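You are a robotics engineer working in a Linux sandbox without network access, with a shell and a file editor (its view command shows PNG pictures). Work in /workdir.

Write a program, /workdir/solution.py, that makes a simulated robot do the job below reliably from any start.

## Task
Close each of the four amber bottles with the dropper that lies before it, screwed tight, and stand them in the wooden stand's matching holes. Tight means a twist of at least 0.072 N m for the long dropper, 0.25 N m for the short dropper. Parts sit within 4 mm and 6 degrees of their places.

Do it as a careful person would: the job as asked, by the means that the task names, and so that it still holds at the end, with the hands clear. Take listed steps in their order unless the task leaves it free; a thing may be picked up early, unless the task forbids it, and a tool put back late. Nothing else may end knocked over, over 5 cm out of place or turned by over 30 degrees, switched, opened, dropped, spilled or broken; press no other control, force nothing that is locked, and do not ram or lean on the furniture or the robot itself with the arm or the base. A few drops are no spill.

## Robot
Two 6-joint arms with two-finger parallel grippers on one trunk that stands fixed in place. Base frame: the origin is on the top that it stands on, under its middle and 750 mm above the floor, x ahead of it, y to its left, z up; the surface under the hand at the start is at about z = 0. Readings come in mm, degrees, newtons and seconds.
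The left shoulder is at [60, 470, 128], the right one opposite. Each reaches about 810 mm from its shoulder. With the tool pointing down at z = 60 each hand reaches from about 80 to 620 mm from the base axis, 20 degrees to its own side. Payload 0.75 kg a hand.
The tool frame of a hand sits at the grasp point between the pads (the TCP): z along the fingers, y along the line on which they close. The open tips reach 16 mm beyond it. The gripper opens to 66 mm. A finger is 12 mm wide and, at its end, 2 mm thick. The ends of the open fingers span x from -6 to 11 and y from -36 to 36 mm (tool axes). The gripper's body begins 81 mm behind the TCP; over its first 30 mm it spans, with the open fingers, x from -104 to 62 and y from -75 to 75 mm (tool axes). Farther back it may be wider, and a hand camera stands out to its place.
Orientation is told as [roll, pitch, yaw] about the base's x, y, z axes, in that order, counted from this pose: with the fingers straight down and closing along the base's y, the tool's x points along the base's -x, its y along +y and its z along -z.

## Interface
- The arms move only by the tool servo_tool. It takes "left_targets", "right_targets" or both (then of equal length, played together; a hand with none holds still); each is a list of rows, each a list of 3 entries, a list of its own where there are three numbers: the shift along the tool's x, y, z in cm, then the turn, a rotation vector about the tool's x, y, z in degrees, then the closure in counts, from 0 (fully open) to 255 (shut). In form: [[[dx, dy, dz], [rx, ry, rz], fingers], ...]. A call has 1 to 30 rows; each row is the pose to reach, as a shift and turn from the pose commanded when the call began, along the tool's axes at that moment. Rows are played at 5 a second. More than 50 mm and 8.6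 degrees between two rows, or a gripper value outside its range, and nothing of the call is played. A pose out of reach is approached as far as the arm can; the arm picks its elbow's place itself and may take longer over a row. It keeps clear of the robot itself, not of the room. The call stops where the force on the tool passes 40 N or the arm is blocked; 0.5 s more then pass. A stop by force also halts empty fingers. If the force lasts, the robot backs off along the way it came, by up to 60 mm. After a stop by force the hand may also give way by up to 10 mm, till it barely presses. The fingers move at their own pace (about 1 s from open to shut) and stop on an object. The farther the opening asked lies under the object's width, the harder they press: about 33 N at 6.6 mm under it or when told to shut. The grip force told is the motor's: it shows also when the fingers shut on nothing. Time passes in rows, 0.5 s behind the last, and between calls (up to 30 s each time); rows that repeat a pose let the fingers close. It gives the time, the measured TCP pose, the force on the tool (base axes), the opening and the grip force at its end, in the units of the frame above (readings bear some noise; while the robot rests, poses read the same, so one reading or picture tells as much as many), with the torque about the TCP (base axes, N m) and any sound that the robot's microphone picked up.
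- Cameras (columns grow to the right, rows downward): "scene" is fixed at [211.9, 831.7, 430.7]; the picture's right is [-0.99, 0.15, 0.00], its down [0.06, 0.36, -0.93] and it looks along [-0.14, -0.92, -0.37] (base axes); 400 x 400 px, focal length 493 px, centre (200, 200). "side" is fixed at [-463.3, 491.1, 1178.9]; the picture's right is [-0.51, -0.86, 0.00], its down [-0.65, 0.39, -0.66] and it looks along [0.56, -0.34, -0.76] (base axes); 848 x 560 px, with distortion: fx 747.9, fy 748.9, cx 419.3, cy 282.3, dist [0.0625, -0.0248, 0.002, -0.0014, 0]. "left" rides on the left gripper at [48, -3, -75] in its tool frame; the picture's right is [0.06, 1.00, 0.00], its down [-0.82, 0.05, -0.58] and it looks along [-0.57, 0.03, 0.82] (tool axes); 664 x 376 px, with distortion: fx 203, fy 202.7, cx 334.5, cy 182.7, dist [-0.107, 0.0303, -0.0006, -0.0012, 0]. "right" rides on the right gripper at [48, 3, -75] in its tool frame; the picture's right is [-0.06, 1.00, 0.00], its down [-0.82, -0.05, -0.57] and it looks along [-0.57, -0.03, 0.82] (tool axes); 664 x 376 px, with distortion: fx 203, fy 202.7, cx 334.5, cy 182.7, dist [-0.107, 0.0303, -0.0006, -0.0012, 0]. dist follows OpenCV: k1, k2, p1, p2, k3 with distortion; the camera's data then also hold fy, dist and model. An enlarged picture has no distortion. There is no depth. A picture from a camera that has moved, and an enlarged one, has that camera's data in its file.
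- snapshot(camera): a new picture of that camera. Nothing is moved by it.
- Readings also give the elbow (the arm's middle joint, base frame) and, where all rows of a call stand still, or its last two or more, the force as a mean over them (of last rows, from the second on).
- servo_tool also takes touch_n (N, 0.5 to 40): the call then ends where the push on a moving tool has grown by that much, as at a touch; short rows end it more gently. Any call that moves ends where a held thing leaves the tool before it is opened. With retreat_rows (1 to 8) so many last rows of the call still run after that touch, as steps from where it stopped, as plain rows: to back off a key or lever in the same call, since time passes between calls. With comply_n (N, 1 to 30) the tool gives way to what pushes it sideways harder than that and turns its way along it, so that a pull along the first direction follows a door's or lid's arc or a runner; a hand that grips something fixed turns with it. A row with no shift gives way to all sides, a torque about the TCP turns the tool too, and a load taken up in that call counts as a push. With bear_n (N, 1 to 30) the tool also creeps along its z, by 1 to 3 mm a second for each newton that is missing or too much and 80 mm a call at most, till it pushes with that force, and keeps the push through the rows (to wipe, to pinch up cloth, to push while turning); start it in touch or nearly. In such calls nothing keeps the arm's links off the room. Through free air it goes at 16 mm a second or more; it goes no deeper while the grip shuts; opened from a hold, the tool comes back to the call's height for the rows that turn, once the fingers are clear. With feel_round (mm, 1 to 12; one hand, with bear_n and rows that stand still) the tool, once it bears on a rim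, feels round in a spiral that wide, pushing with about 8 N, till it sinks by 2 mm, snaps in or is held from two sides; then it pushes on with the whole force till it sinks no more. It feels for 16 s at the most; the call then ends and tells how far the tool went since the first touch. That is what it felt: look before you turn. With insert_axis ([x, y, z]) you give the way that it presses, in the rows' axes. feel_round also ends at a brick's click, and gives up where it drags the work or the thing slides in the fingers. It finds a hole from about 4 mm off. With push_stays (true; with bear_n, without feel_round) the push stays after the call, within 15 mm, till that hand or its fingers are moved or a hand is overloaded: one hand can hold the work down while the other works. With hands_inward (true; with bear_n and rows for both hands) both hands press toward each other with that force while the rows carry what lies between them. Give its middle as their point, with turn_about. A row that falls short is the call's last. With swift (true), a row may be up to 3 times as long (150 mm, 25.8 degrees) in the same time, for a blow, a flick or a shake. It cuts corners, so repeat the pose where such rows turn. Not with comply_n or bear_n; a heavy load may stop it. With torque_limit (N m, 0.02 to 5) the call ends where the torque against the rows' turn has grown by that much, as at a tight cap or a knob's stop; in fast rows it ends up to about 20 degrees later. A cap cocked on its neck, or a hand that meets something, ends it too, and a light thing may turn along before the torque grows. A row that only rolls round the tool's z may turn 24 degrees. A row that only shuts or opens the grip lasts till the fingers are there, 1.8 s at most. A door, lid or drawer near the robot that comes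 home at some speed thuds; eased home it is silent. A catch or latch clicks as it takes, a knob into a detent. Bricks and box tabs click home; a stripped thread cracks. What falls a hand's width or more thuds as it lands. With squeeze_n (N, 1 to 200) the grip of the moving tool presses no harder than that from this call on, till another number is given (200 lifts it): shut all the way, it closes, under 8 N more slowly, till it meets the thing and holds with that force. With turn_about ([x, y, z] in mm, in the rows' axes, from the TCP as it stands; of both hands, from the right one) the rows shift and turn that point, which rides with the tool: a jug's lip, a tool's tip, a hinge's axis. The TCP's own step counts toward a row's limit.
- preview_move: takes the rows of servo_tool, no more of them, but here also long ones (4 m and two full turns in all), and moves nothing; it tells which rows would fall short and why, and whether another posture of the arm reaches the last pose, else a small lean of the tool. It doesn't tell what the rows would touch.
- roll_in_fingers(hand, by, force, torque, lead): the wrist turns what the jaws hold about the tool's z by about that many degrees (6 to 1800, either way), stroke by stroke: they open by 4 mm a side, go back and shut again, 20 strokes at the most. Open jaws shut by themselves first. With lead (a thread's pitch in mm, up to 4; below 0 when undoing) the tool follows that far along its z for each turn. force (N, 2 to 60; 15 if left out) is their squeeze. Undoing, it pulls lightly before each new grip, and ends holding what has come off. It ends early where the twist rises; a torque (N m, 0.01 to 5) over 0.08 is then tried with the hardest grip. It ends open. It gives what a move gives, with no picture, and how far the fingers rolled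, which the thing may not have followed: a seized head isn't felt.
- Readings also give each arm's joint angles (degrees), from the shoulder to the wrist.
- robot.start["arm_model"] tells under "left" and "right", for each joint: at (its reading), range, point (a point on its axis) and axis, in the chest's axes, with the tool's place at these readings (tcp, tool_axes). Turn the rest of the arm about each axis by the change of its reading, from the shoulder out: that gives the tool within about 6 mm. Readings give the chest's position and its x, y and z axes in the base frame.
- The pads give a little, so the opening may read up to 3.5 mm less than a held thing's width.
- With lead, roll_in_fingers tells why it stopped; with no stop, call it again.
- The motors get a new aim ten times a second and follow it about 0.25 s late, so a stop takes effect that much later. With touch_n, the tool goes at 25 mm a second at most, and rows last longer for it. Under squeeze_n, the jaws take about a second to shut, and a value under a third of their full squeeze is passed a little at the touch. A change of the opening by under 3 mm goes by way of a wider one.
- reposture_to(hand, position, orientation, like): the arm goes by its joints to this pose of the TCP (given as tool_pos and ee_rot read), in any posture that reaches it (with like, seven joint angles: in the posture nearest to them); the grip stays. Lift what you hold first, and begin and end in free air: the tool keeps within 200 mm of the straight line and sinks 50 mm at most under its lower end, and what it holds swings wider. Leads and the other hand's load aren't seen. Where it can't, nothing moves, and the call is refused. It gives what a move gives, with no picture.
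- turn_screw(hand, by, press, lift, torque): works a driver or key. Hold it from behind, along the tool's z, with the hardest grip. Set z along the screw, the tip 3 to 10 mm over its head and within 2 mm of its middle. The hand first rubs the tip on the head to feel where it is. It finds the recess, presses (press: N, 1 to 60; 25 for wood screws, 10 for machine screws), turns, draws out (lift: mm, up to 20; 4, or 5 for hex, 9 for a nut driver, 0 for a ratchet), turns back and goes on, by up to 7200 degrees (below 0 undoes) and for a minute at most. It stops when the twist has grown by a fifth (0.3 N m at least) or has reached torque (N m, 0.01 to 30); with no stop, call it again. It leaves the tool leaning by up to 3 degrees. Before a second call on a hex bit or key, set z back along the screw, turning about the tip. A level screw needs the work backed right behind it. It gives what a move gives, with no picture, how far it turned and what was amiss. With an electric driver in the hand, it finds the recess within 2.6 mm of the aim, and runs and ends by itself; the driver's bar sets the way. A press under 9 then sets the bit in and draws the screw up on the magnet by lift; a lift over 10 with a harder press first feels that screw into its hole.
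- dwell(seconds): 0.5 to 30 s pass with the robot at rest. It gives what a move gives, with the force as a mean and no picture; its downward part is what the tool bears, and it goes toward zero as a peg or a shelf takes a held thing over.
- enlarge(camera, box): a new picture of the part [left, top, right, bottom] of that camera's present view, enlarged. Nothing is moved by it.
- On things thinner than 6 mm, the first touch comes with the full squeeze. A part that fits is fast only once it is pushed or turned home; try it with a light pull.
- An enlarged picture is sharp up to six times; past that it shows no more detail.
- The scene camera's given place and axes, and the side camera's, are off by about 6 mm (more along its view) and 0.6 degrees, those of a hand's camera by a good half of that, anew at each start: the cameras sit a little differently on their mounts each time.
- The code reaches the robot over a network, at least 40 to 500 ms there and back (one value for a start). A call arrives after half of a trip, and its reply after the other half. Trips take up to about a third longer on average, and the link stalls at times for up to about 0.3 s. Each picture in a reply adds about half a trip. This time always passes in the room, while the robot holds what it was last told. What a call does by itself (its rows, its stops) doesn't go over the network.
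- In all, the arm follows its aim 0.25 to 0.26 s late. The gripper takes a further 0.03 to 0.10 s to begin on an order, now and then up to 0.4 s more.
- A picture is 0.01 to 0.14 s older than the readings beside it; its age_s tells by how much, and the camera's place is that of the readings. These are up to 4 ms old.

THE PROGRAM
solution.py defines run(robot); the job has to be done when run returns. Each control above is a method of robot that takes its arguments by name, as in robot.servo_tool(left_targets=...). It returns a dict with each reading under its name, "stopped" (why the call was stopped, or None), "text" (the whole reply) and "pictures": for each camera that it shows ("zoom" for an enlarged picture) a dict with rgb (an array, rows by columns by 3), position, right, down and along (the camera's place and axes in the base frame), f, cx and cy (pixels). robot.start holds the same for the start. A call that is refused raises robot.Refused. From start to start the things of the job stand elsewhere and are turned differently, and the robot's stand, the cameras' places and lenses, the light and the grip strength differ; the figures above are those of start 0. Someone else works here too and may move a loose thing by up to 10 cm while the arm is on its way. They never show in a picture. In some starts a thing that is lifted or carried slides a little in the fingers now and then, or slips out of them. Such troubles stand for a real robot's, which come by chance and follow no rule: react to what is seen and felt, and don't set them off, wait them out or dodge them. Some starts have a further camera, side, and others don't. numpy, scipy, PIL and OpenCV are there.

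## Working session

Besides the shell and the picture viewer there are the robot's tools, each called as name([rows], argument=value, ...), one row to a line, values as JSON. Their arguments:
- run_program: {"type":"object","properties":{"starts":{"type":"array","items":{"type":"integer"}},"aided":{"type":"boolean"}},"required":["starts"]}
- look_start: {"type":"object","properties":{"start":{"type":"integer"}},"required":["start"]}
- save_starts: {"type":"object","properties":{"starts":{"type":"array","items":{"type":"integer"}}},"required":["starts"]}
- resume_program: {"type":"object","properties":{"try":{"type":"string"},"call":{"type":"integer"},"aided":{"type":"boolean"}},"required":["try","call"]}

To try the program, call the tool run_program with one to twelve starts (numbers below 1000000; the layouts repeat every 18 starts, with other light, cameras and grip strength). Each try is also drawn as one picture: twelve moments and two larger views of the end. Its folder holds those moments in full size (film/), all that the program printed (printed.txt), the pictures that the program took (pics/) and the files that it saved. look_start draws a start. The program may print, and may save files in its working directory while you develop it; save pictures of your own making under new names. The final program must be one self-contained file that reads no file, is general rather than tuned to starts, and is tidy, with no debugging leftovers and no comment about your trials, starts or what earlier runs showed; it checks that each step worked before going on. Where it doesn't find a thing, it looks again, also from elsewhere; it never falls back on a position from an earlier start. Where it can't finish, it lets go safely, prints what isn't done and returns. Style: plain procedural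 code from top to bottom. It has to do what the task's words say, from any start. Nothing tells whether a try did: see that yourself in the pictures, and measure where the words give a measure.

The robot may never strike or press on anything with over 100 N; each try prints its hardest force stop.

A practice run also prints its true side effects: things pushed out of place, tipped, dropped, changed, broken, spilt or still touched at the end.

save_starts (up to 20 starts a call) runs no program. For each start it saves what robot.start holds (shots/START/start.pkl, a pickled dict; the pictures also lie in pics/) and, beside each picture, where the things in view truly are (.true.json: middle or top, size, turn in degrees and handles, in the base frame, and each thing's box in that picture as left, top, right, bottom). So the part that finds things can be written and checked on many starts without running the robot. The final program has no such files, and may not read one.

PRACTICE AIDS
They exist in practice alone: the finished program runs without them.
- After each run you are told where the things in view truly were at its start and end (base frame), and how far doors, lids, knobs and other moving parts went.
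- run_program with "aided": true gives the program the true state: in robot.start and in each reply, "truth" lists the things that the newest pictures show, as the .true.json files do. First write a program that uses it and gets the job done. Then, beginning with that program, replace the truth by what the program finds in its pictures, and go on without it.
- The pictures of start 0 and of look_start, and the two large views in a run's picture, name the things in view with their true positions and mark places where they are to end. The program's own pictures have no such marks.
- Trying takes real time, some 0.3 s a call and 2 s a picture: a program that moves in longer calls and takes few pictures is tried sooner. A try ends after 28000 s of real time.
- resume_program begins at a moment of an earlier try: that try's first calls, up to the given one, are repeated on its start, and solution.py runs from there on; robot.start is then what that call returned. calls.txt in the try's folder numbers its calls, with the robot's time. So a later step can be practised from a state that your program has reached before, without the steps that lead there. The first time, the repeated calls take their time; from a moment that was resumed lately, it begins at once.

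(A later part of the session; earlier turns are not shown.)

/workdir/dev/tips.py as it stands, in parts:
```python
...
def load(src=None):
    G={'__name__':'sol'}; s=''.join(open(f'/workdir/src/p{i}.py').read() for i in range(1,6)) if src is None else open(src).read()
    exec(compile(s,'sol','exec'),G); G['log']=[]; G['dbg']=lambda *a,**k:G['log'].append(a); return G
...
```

View /workdir/runs/033_start546/film.png

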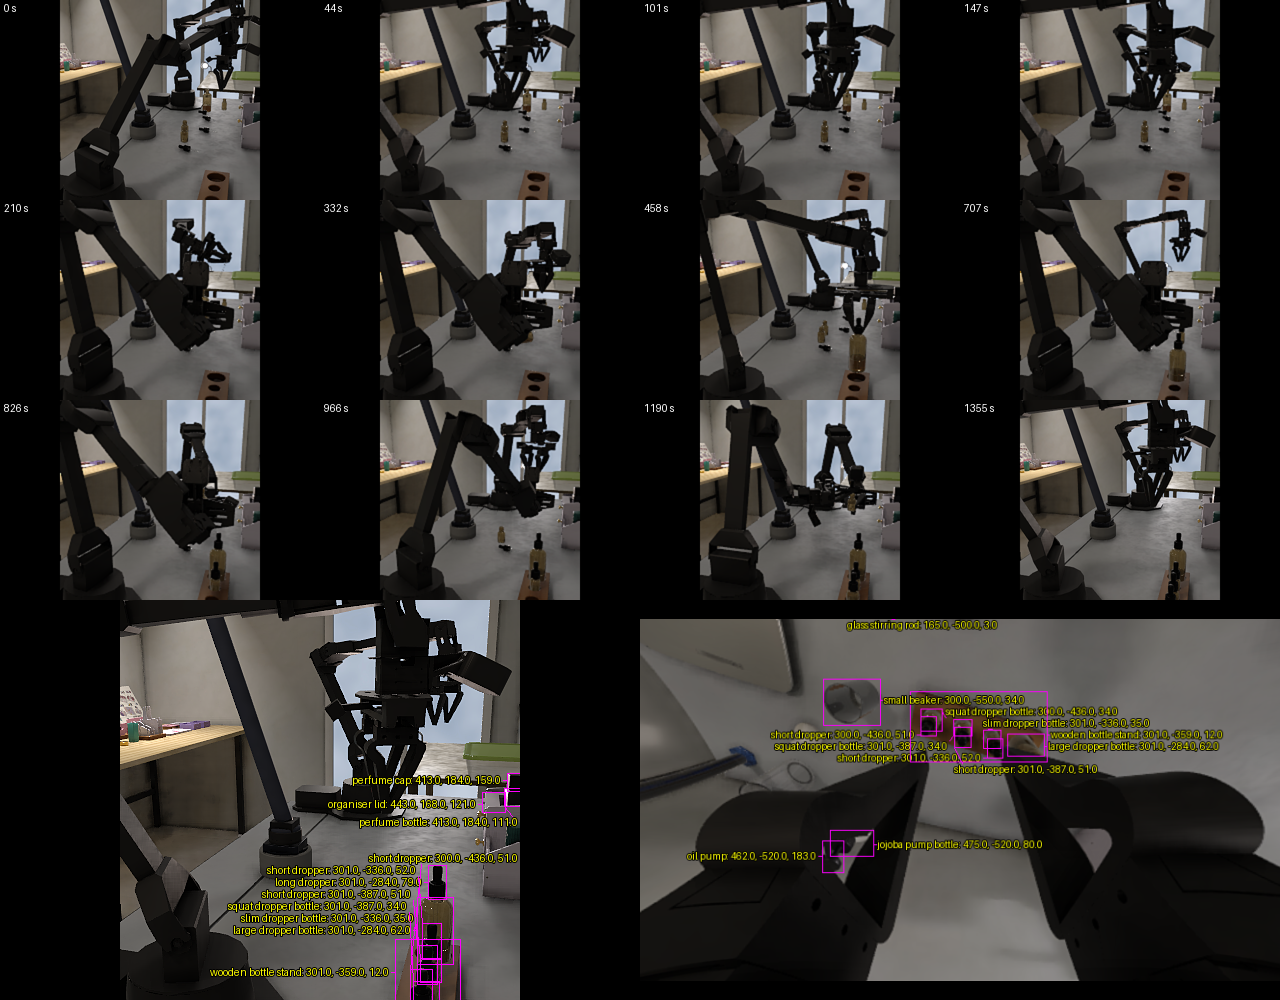

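View /workdir/runs/033_start549/film.png

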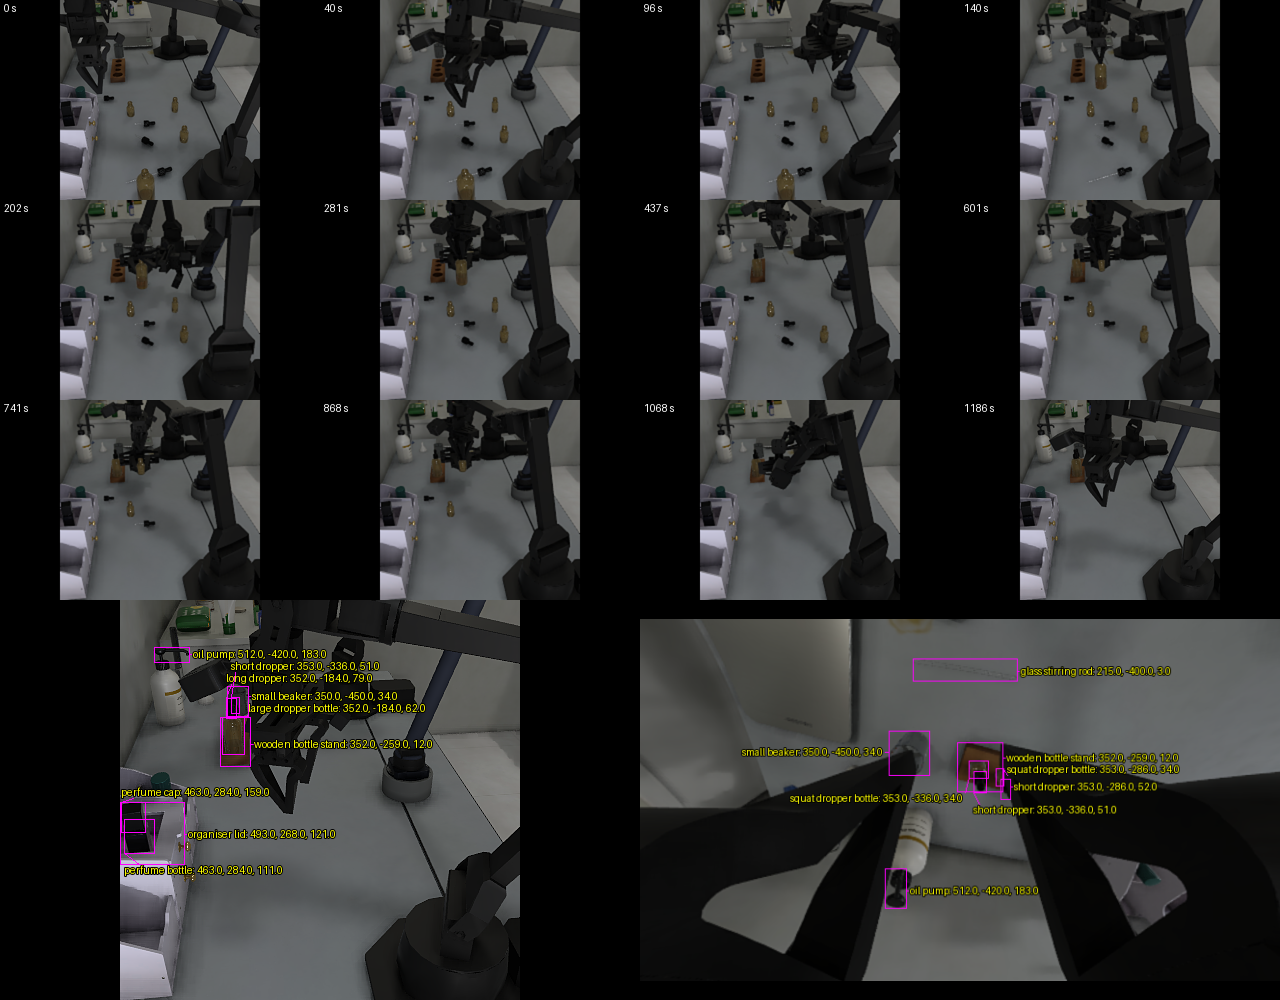

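```bash
cd /workdir; cat dev/finalpics.py; ls runs/033_start546/pics | head -80 | tr '\n' ' '; sed -n 175,330p src/p5.py
```

```text
# finalpics.py RUN [from to] : list wide pictures of a FINAL run, or montage of a range -> pics/m1.png
import sys,glob,json,cv2,numpy as np
run=sys.argv[1]; F=sorted(glob.glob(f'/workdir/runs/{run}/pics/*_zoom.png'))
if len(sys.argv)<3:
    for i,f in enumerate(F):
        j=json.load(open(f[:-3]+'json')); im=cv2.imread(f)
        if i>22 and j['f']<400: print(i,f[-12:],im.shape,round(j['f']),np.round(j['position']))
else:
    T=[]
    for i in range(int(sys.argv[2]),int(sys.argv[3])):
        im=cv2.imread(F[i]); s=250/max(im.shape[:2]); im=cv2.resize((255*(im/255.)**.6).astype('uint8'),None,fx=s,fy=s,interpolation=cv2.INTER_AREA)
        t=np.zeros((250,250,3),'uint8'); t[:im.shape[0],:im.shape[1]]=im; cv2.putText(t,f'{i} {F[i][-12:-9]}',(3,14),0,.5,(0,255,255)); T.append(t)
    while len(T)%5: T.append(T[0]*0)
    cv2.imwrite('/workdir/pics/m1.png',np.vstack([np.hstack(T[i:i+5]) for i in range(0,len(T),5)]))
000_left.json 000_left.png 000_right.json 000_right.png 000_scene.json 000_scene.png 000_side.json 000_side.png 005_zoom.json 005_zoom.png 008_zoom.json 008_zoom.png 010_zoom.json 010_zoom.png 011_zoom.json 011_zoom.png 014_zoom.json 014_zoom.png 016_zoom.json 016_zoom.png 020_zoom.json 020_zoom.png 021_zoom.json 021_zoom.png 024_zoom.json 024_zoom.png 025_zoom.json 025_zoom.png 027_zoom.json 027_zoom.png 031_zoom.json 031_zoom.png 034_zoom.json 034_zoom.png 036_zoom.json 036_zoom.png 037_zoom.json 037_zoom.png 040_zoom.json 040_zoom.png 042_zoom.json 042_zoom.png 046_zoom.json 046_zoom.png 047_zoom.json 047_zoom.png 050_zoom.json 050_zoom.png 051_zoom.json 051_zoom.png 053_zoom.json 053_zoom.png 059_zoom.json 059_zoom.png 061_zoom.json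 061_zoom.png 064_zoom.json 064_zoom.png 065_zoom.json 065_zoom.png 068_zoom.json 068_zoom.png 069_zoom.json 069_zoom.png 071_zoom.json 071_zoom.png 072_zoom.json 072_zoom.png 075_zoom.json 075_zoom.png 079_zoom.json 079_zoom.png 081_zoom.json 081_zoom.png 082_zoom.json 082_zoom.png 086_zoom.json 086_zoom.png 087_zoom.json 087_zoom.png 
def over_cap(worker, holder, angle, height=0):
    """The worker's pose from above, `height` over its place round the collar, its last joint at an angle."""
    cap = cap_on(holder.load, presented(holder))
    azimuth = bearing(cap[:3, 3] - worker.shoulder) - angle - worker.offset[5]
    return with_y(cap, pointing(azimuth)[:, 1]) @ frame((2 + TIPS + height) * Z, DOWN)


def reach_over(worker, holder):
    """Takes the worker's open hand over the neck of the bottle that the holder presents."""
    if norm(carry(held(holder), height_of(holder.load.kind) * Z) - station(worker)) > 30:
        park(worker)
    present(holder)
    world.mismatch = world.mismatch_above
    if tool(worker)[2, 0] > 0.5:
        glide(worker, over_cap(worker, holder, STROKE * worker.sign, 55))
    else:
        travel(worker, over_cap(worker, holder, np.clip(worker.read[5], -STROKE, STROKE), 55))


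def sight_cap(worker, holder):
    """Takes the place of the cap on the held bottle anew. Tells whether it sits straight."""
    guess = cap_on(holder.load, presented(holder))
    view = look_at(worker, carry(guess, [[0, 0, 0], [0, 0, height_of('cap')]]), 20)
    seen, share = fit_shape(view, 'cap', guess, [3, 3, 3, 3, 3], pivot=COLLAR / 2, span=12)
    straight = angle_between(seen[:3, 2], guess[:3, 2]) < COCKED
    dbg('cap', share, carry(seen, COLLAR / 2 * Z) - carry(guess, COLLAR / 2 * Z), angle_between(seen[:3, 2], guess[:3, 2]), true_gap())
    if share < 0.4:
        holder.load.dropper.missing, holder.load.dropper, holder.load.tight = True, None, False
        raise Trouble(f'the dropper is not on the {holder.load.name}')
    if straight:
        world.mismatch = world.mismatch + carry(seen, COLLAR / 2 * Z) - carry(guess, COLLAR / 2 * Z)
    return straight


def come_round(worker, holder, angle, height=0, opening=PINCH_OPENING):
    """Brings the open fingers round the collar, or lower. Tells whether a cap sits straight there."""
    fingers(worker, opening)
    roll(worker, angle)
    glide(worker, over_cap(worker, holder, angle, 45))
    straight = bool(holder.load.dropper) and sight_cap(worker, holder)
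    goal = over_cap(worker, holder, angle, height)
    glide(worker, goal, stride=15)
    settle(worker, goal, 1.0)
    return straight


def twist(arm):
    """The mean twist that a resting hand keeps up about its axis."""
    return np.mean([-tool(arm)[:3, 2] @ note(world.robot.dwell(seconds=0.5))[arm.name + '_torque'] for _ in range(4)])


def screw(worker, holder):
    """Turns the cap down from above, stroke by stroke, till it bears the twist that is asked for."""
    bottle, wanted = holder.load, TIGHT[holder.load.dropper.stem]
    reach_over(worker, holder)
    for _ in range(5):
        come_round(worker, holder, -STROKE)
        fingers(worker, 0, 15)
        reply = roll(worker, STROKE, pace=9, press=2.5, torque_limit=0.1)
        bottle.turned += worker.read[5] + STROKE
        dbg('stroke', bottle.turned, reply[worker.name + '_torque'][2], worker.width, true_gap())
        if reply['stopped']:
            break
    for _ in range(3):
        straight = come_round(worker, holder, -STROKE)
        fingers(worker, 0)
        for _ in range(10):
            reply = roll(worker, worker.read[5] + 2, pace=1)
            dbg(' tighten', worker.read[5], reply[worker.name + '_torque'][2], worker.width, reply[worker.name + '_grasp_force'], true_gap())
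            if reply[worker.name + '_torque'][2] > wanted and twist(worker) > wanted:
                dbg('TIGHT', straight, true_gap())
                bottle.tight = straight and bottle.turned > 360
                if bottle.tight:
                    return
                roll(worker, -STROKE - 40, pace=9)
                raise Trouble(f'the cap is jammed on the {bottle.name}')
    raise Trouble(f'the {bottle.name} does not get tight')


def take_back(worker, holder):
    """The worker takes the bottle from above, by its cap if that is tight, and the holder draws away."""
    bottle = holder.load
    if norm(tool(worker)[:3, 3] - over_cap(worker, holder, 0)[:3, 3]) > 25:
        reach_over(worker, holder)
    across = bearing(station(worker) - worker.shoulder)
    height = 0 if bottle.tight else RESTING + 5 - BELOW_LIP[bottle.kind]
    opening = PINCH_OPENING if bottle.tight else OPEN
    come_round(worker, holder, across, height, opening)
    grip(worker, bottle, presented(holder), height_of(bottle.kind) - 5 + height)
    let_go(holder, OPEN)
    glide(holder, tool(holder) @ frame(-60 * Z), stride=20)
    glide(holder, own_pose(holder, *WAIT))


# ---------------------------------------------------------------- the stand

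def sight_foot(arm, view):
    """Takes the pose of a bottle that hangs over the stand anew, since it may have swung round its collar."""
    kind, fits = arm.load.kind, []
    pivot = height_of(kind) - 5
    for angle in range(-12, 13, 4):
        guess = held(arm) @ frame(pivot * Z, turn(angle * Y)) @ frame(-pivot * Z)
        pose, share = fit_shape(view, kind, guess, [1, 2, 0.05, 0.02, 4], pivot, foot=True)
        fits.append((share - 0.004 * abs(angle), pose))
    share, pose = max(fits, key=lambda fit: fit[0])
    dbg('foot', share, pose[:3, 3] - held(arm)[:3, 3], turn_of((inv(held(arm)) @ pose)[:3, :3]), check(arm.load, pose))
    if share > 0.6:
        arm.hold = inv(tool(arm)) @ pose


def put_in_stand(arm, hole):
    """Stands the held bottle in a hole of the stand."""
    bottle = arm.load

    def floor():
        return carry(world.stand, [HOLES[hole][1], 0, HOLE_FLOOR])

    def over_hole(height):
        return upright(arm, floor() + height * Z, 0, bearing(world.stand[:3, 0]))

    def see_hole(height):
        glide(arm, over_hole(height))
        view = look_at(arm, [floor() + 18 * Z], 65)
        pose, length = fit_stand(view, world.stand)
        dbg('stand', pose[:3, 3] - world.stand[:3, 3], length)
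        if length < 100:
            glide(arm, over_hole(clear))
            find_stand(arm)
            raise Trouble('the stand has moved')
        move_stand(pose)
        sight_foot(arm, view)

    clear = 20 + max([50] + [top_of(rest) for rest in world.things if rest.placed])
    travel(arm, over_hole(clear))
    sight_held(arm)
    see_hole(70)
    for aside in ASIDES[:1] + ASIDES[2:]:
        see_hole(38)
        goal = frame(aside) @ over_hole(26)
        glide(arm, goal, stride=10)
        settle(arm, goal, 0.8)
        dbg('over hole', true_foot(bottle, hole))
        level = touch_down(arm, goal, lambda: held(arm)[2, 3] - floor()[2], lowest=2)
        dbg('down', level, true_foot(bottle, hole))
        if level < 8:
            break
        glide(arm, raised(tool(arm), 25), stride=8)
    else:
        raise Trouble(f'the {bottle.name} does not go into its hole')
    bottle.pose, bottle.on_table = frame(floor()), True
    let_go(arm)
    glide(arm, over_hole(55), stride=15)
    sight(arm, bottle)
    dbg('stood', bottle.pose[:3, 3] - floor(), true_foot(bottle, hole))
    if norm(carry(bottle.pose, height_of(bottle.kind) * Z) - floor() - height_of(bottle.kind) * Z) > 7:
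```

```bash
cd /workdir && for s in 546 549; do echo == $s; python3 - <<EOF
import glob,json,numpy as np
T={int(l.split()[0]):l.split()[1] for l in open('runs/033_start$s/calls.txt') if l.split()[0].isdigit()}
F=sorted(glob.glob('runs/033_start$s/pics/*_zoom.json'))
for i,f in enumerate(F):
    n=int(f.split('/')[-1][:3]); j=json.load(open(f))
    if 30<i<75: print(i,n,round(j['f']),np.round(j['position']).astype(int).tolist(), end=' | ')
print()
EOF
done
```

```text
== 546
31 79 863 [130, -156, 260] | 32 81 1100 [130, -228, 262] | 33 82 1075 [130, -228, 262] | 34 86 234 [280, -294, 352] | 35 87 841 [280, -294, 352] | 36 94 584 [125, 426, 233] | 37 113 333 [263, -96, 96] | 38 115 289 [260, -58, 98] | 39 131 539 [145, 325, 146] | 40 140 184 [260, -385, 171] | 41 145 371 [175, 77, 382] | 42 149 336 [261, -27, 105] | 43 150 386 [178, 83, 360] | 44 154 422 [261, -27, 105] | 45 155 473 [180, 80, 282] | 46 173 780 [229, 5, 321] | 47 184 815 [226, 5, 326] | 48 195 809 [228, 4, 325] | 49 212 829 [205, 43, 320] | 50 231 234 [219, 132, 262] | 51 233 496 [171, 116, 263] | 52 238 331 [244, 2, 138] | 53 250 187 [253, 385, 168] | 54 257 830 [202, -47, 324] | 55 275 234 [206, -264, 265] | 56 277 503 [206, -210, 262] | 57 283 793 [252, -131, 246] | 58 292 518 [253, -130, 273] | 59 294 518 [294, -337, 266] | 60 296 644 [295, -334, 263] | 61 299 575 [295, -330, 236] | 62 309 776 [292, -332, 248] | 63 317 776 [226, 502, 180] | 64 332 529 [265, -98, 100] | 65 334 414 [262, -57, 107] | 66 347 545 [176, 270, 147] | 67 354 282 [259, -384, 172] | 68 358 365 [174, 80, 320] | 69 362 448 [262, -32, 107] | 70 363 493 [176, 78, 294] | 71 367 453 [262, -31, 107] | 72 368 483 [174, 76, 293] | 73 373 506 [262, -31, 107] | 74 374 544 [174, 76, 271] | 
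== 549
31 76 844 [105, 241, 262] | 32 80 1116 [288, -122, 263] | 33 81 1130 [288, -122, 263] | 34 85 234 [284, -297, 354] | 35 86 800 [284, -297, 354] | 36 93 578 [184, 478, 233] | 37 109 327 [252, -92, 96] | 38 111 275 [250, -50, 105] | 39 127 531 [170, 395, 147] | 40 136 185 [249, -384, 172] | 41 141 360 [180, 85, 380] | 42 146 308 [245, -27, 105] | 43 147 375 [180, 85, 352] | 44 149 308 [245, -27, 105] | 45 150 370 [176, 84, 352] | 46 154 376 [245, -26, 105] | 47 155 454 [176, 83, 275] | 48 179 793 [226, 8, 326] | 49 190 799 [223, 11, 330] | 50 200 802 [224, 11, 330] | 51 217 818 [202, 49, 328] | 52 226 480 [193, 26, 278] | 53 242 688 [190, -67, 245] | 54 259 234 [160, -153, 268] | 55 261 474 [160, -141, 267] | 56 266 702 [188, -61, 247] | 57 272 439 [188, -60, 278] | 58 274 439 [347, -235, 267] | 59 276 613 [348, -232, 271] | 60 279 534 [347, -231, 238] | 61 292 710 [349, -231, 253] | 62 300 764 [114, 182, 180] | 63 315 487 [249, -96, 110] | 64 317 356 [249, -51, 115] | 65 329 529 [218, 303, 148] | 66 338 259 [250, -384, 174] | 67 343 355 [176, 84, 320] | 68 346 397 [249, -27, 113] | 69 347 477 [178, 85, 301] | 70 352 452 [250, -26, 113] | 71 353 529 [178, 85, 275] | 72 413 774 [224, 6, 324] | 73 424 824 [226, 7, 332] | 74 433 816 [226, 9, 332] | 
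```

```bash
cd /workdir && python3 dev/finalpics.py 033_start546 48 63 && cp pics/m1.png pics/m546.png && python3 dev/finalpics.py 033_start549 51 61 && cp pics/m1.png pics/m549.png && sed -n 212,282p runs/033_start546/calls.txt | awk '{printf "%s:%s:%s ", $1,$2,$4}'; echo; sed -n 217,268p runs/033_start549/calls.txt | awk '{printf "%s:%s:%s ", $1,$2,$4}'
```

```text
212:379.6:servo_tool 213:382.0:servo_tool 214:382.2:enlarge 215:386.2:servo_tool 216:390.5:servo_tool 217:392.4:servo_tool 218:394.0:servo_tool 219:395.4:servo_tool 220:395.6:enlarge 221:397.6:servo_tool 222:398.9:servo_tool 223:400.4:servo_tool 224:402.0:servo_tool 225:403.7:servo_tool 226:407.1:servo_tool 227:409.6:servo_tool 228:411.4:servo_tool 229:412.5:servo_tool 230:414.6:servo_tool 231:416.4:servo_tool 232:418.0:servo_tool 233:420.8:servo_tool 234:426.0:servo_tool 235:427.5:servo_tool 236:430.1:servo_tool 237:430.4:enlarge 238:432.5:servo_tool 239:432.7:enlarge 240:435.4:servo_tool 241:435.7:preview_move 242:436.8:servo_tool 243:438.4:servo_tool 244:438.6:enlarge 245:440.1:servo_tool 246:441.5:servo_tool 247:443.4:servo_tool 248:444.9:servo_tool 249:446.2:servo_tool 250:447.6:servo_tool 251:449.1:servo_tool 252:451.3:servo_tool 253:451.6:enlarge 254:454.4:servo_tool 255:454.7:enlarge 256:456.2:servo_tool 257:456.4:enlarge 258:458.4:servo_tool 259:458.7:enlarge 260:460.9:servo_tool 261:462.4:servo_tool 262:464.0:servo_tool 263:465.6:servo_tool 264:467.2:servo_tool 265:468.7:servo_tool 266:470.1:servo_tool 267:471.4:servo_tool 268:473.4:servo_tool 269:473.6:enlarge 270:475.2:servo_tool 271:478.9:servo_tool 272:481.6:servo_tool 273:481.9:preview_move 274:483.0:servo_tool 275:484.6:servo_tool 276:484.8:enlarge 277:486.5:servo_tool 278:488.1:servo_tool 279:489.4:servo_tool 280:490.7:servo_tool 281:492.5:servo_tool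 282:493.9:servo_tool 
217:338.6:servo_tool 218:340.2:servo_tool 219:342.2:servo_tool 220:344.7:servo_tool 221:346.7:servo_tool 222:349.5:servo_tool 223:349.6:enlarge 224:351.2:servo_tool 225:351.2:enlarge 226:353.6:servo_tool 227:353.7:preview_move 228:354.6:servo_tool 229:356.0:servo_tool 230:356.1:enlarge 231:357.3:servo_tool 232:359.1:servo_tool 233:360.2:servo_tool 234:361.6:servo_tool 235:363.6:servo_tool 236:363.6:enlarge 237:366.5:servo_tool 238:366.5:enlarge 239:367.7:servo_tool 240:367.8:enlarge 241:369.6:servo_tool 242:369.6:enlarge 243:371.4:servo_tool 244:372.6:servo_tool 245:373.8:servo_tool 246:374.9:servo_tool 247:376.3:servo_tool 248:377.7:servo_tool 249:379.1:servo_tool 250:380.4:servo_tool 251:381.8:servo_tool 252:383.0:servo_tool 253:384.3:servo_tool 254:386.1:servo_tool 255:386.1:enlarge 256:387.4:servo_tool 257:391.1:servo_tool 258:395.3:servo_tool 259:395.4:preview_move 260:397.2:servo_tool 261:398.6:servo_tool 262:398.6:enlarge 263:400.1:servo_tool 264:401.4:servo_tool 265:402.7:servo_tool 266:403.8:servo_tool 267:405.4:servo_tool 268:406.6:servo_tool 
```

View /workdir/pics/m546.png

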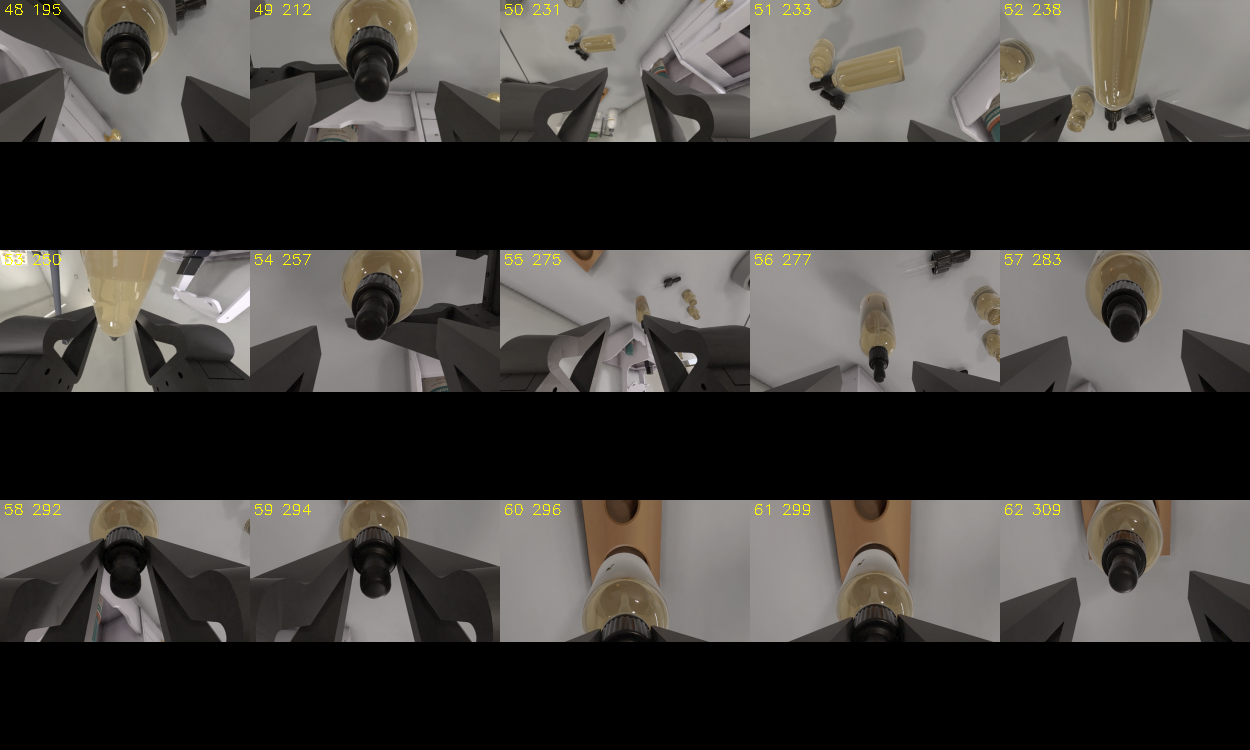

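View /workdir/pics/m549.png

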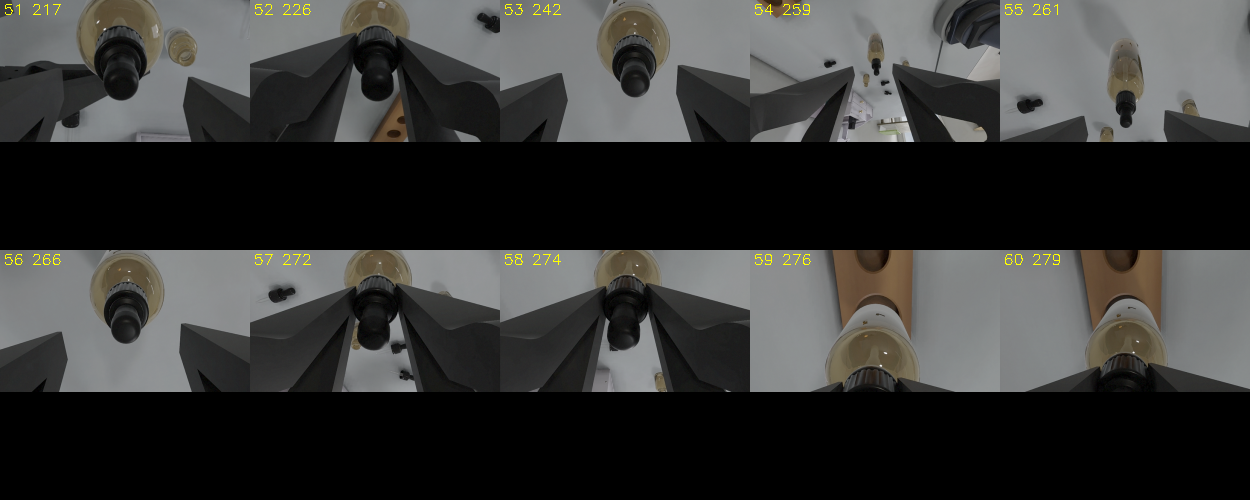

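```bash
cd /workdir && cmp solution.py dev/sol_033.py && echo same; grep -nE "open\(|pickle|truth|dbg|import os|start [0-9]|trial|run [0-9]" solution.py; grep -n "^TIGHT" solution.py; python3 -m pyflakes solution.py 2>&1 | head; awk 'length>125' solution.py | wc -l
```

```text
same
1237:TIGHT = {LONG_STEM: 0.072 + 0.12, SHORT_STEM: 0.25 + 0.07}  # N m: the twist asked for, and more for friction
python3.13: No module named pyflakes
0
```

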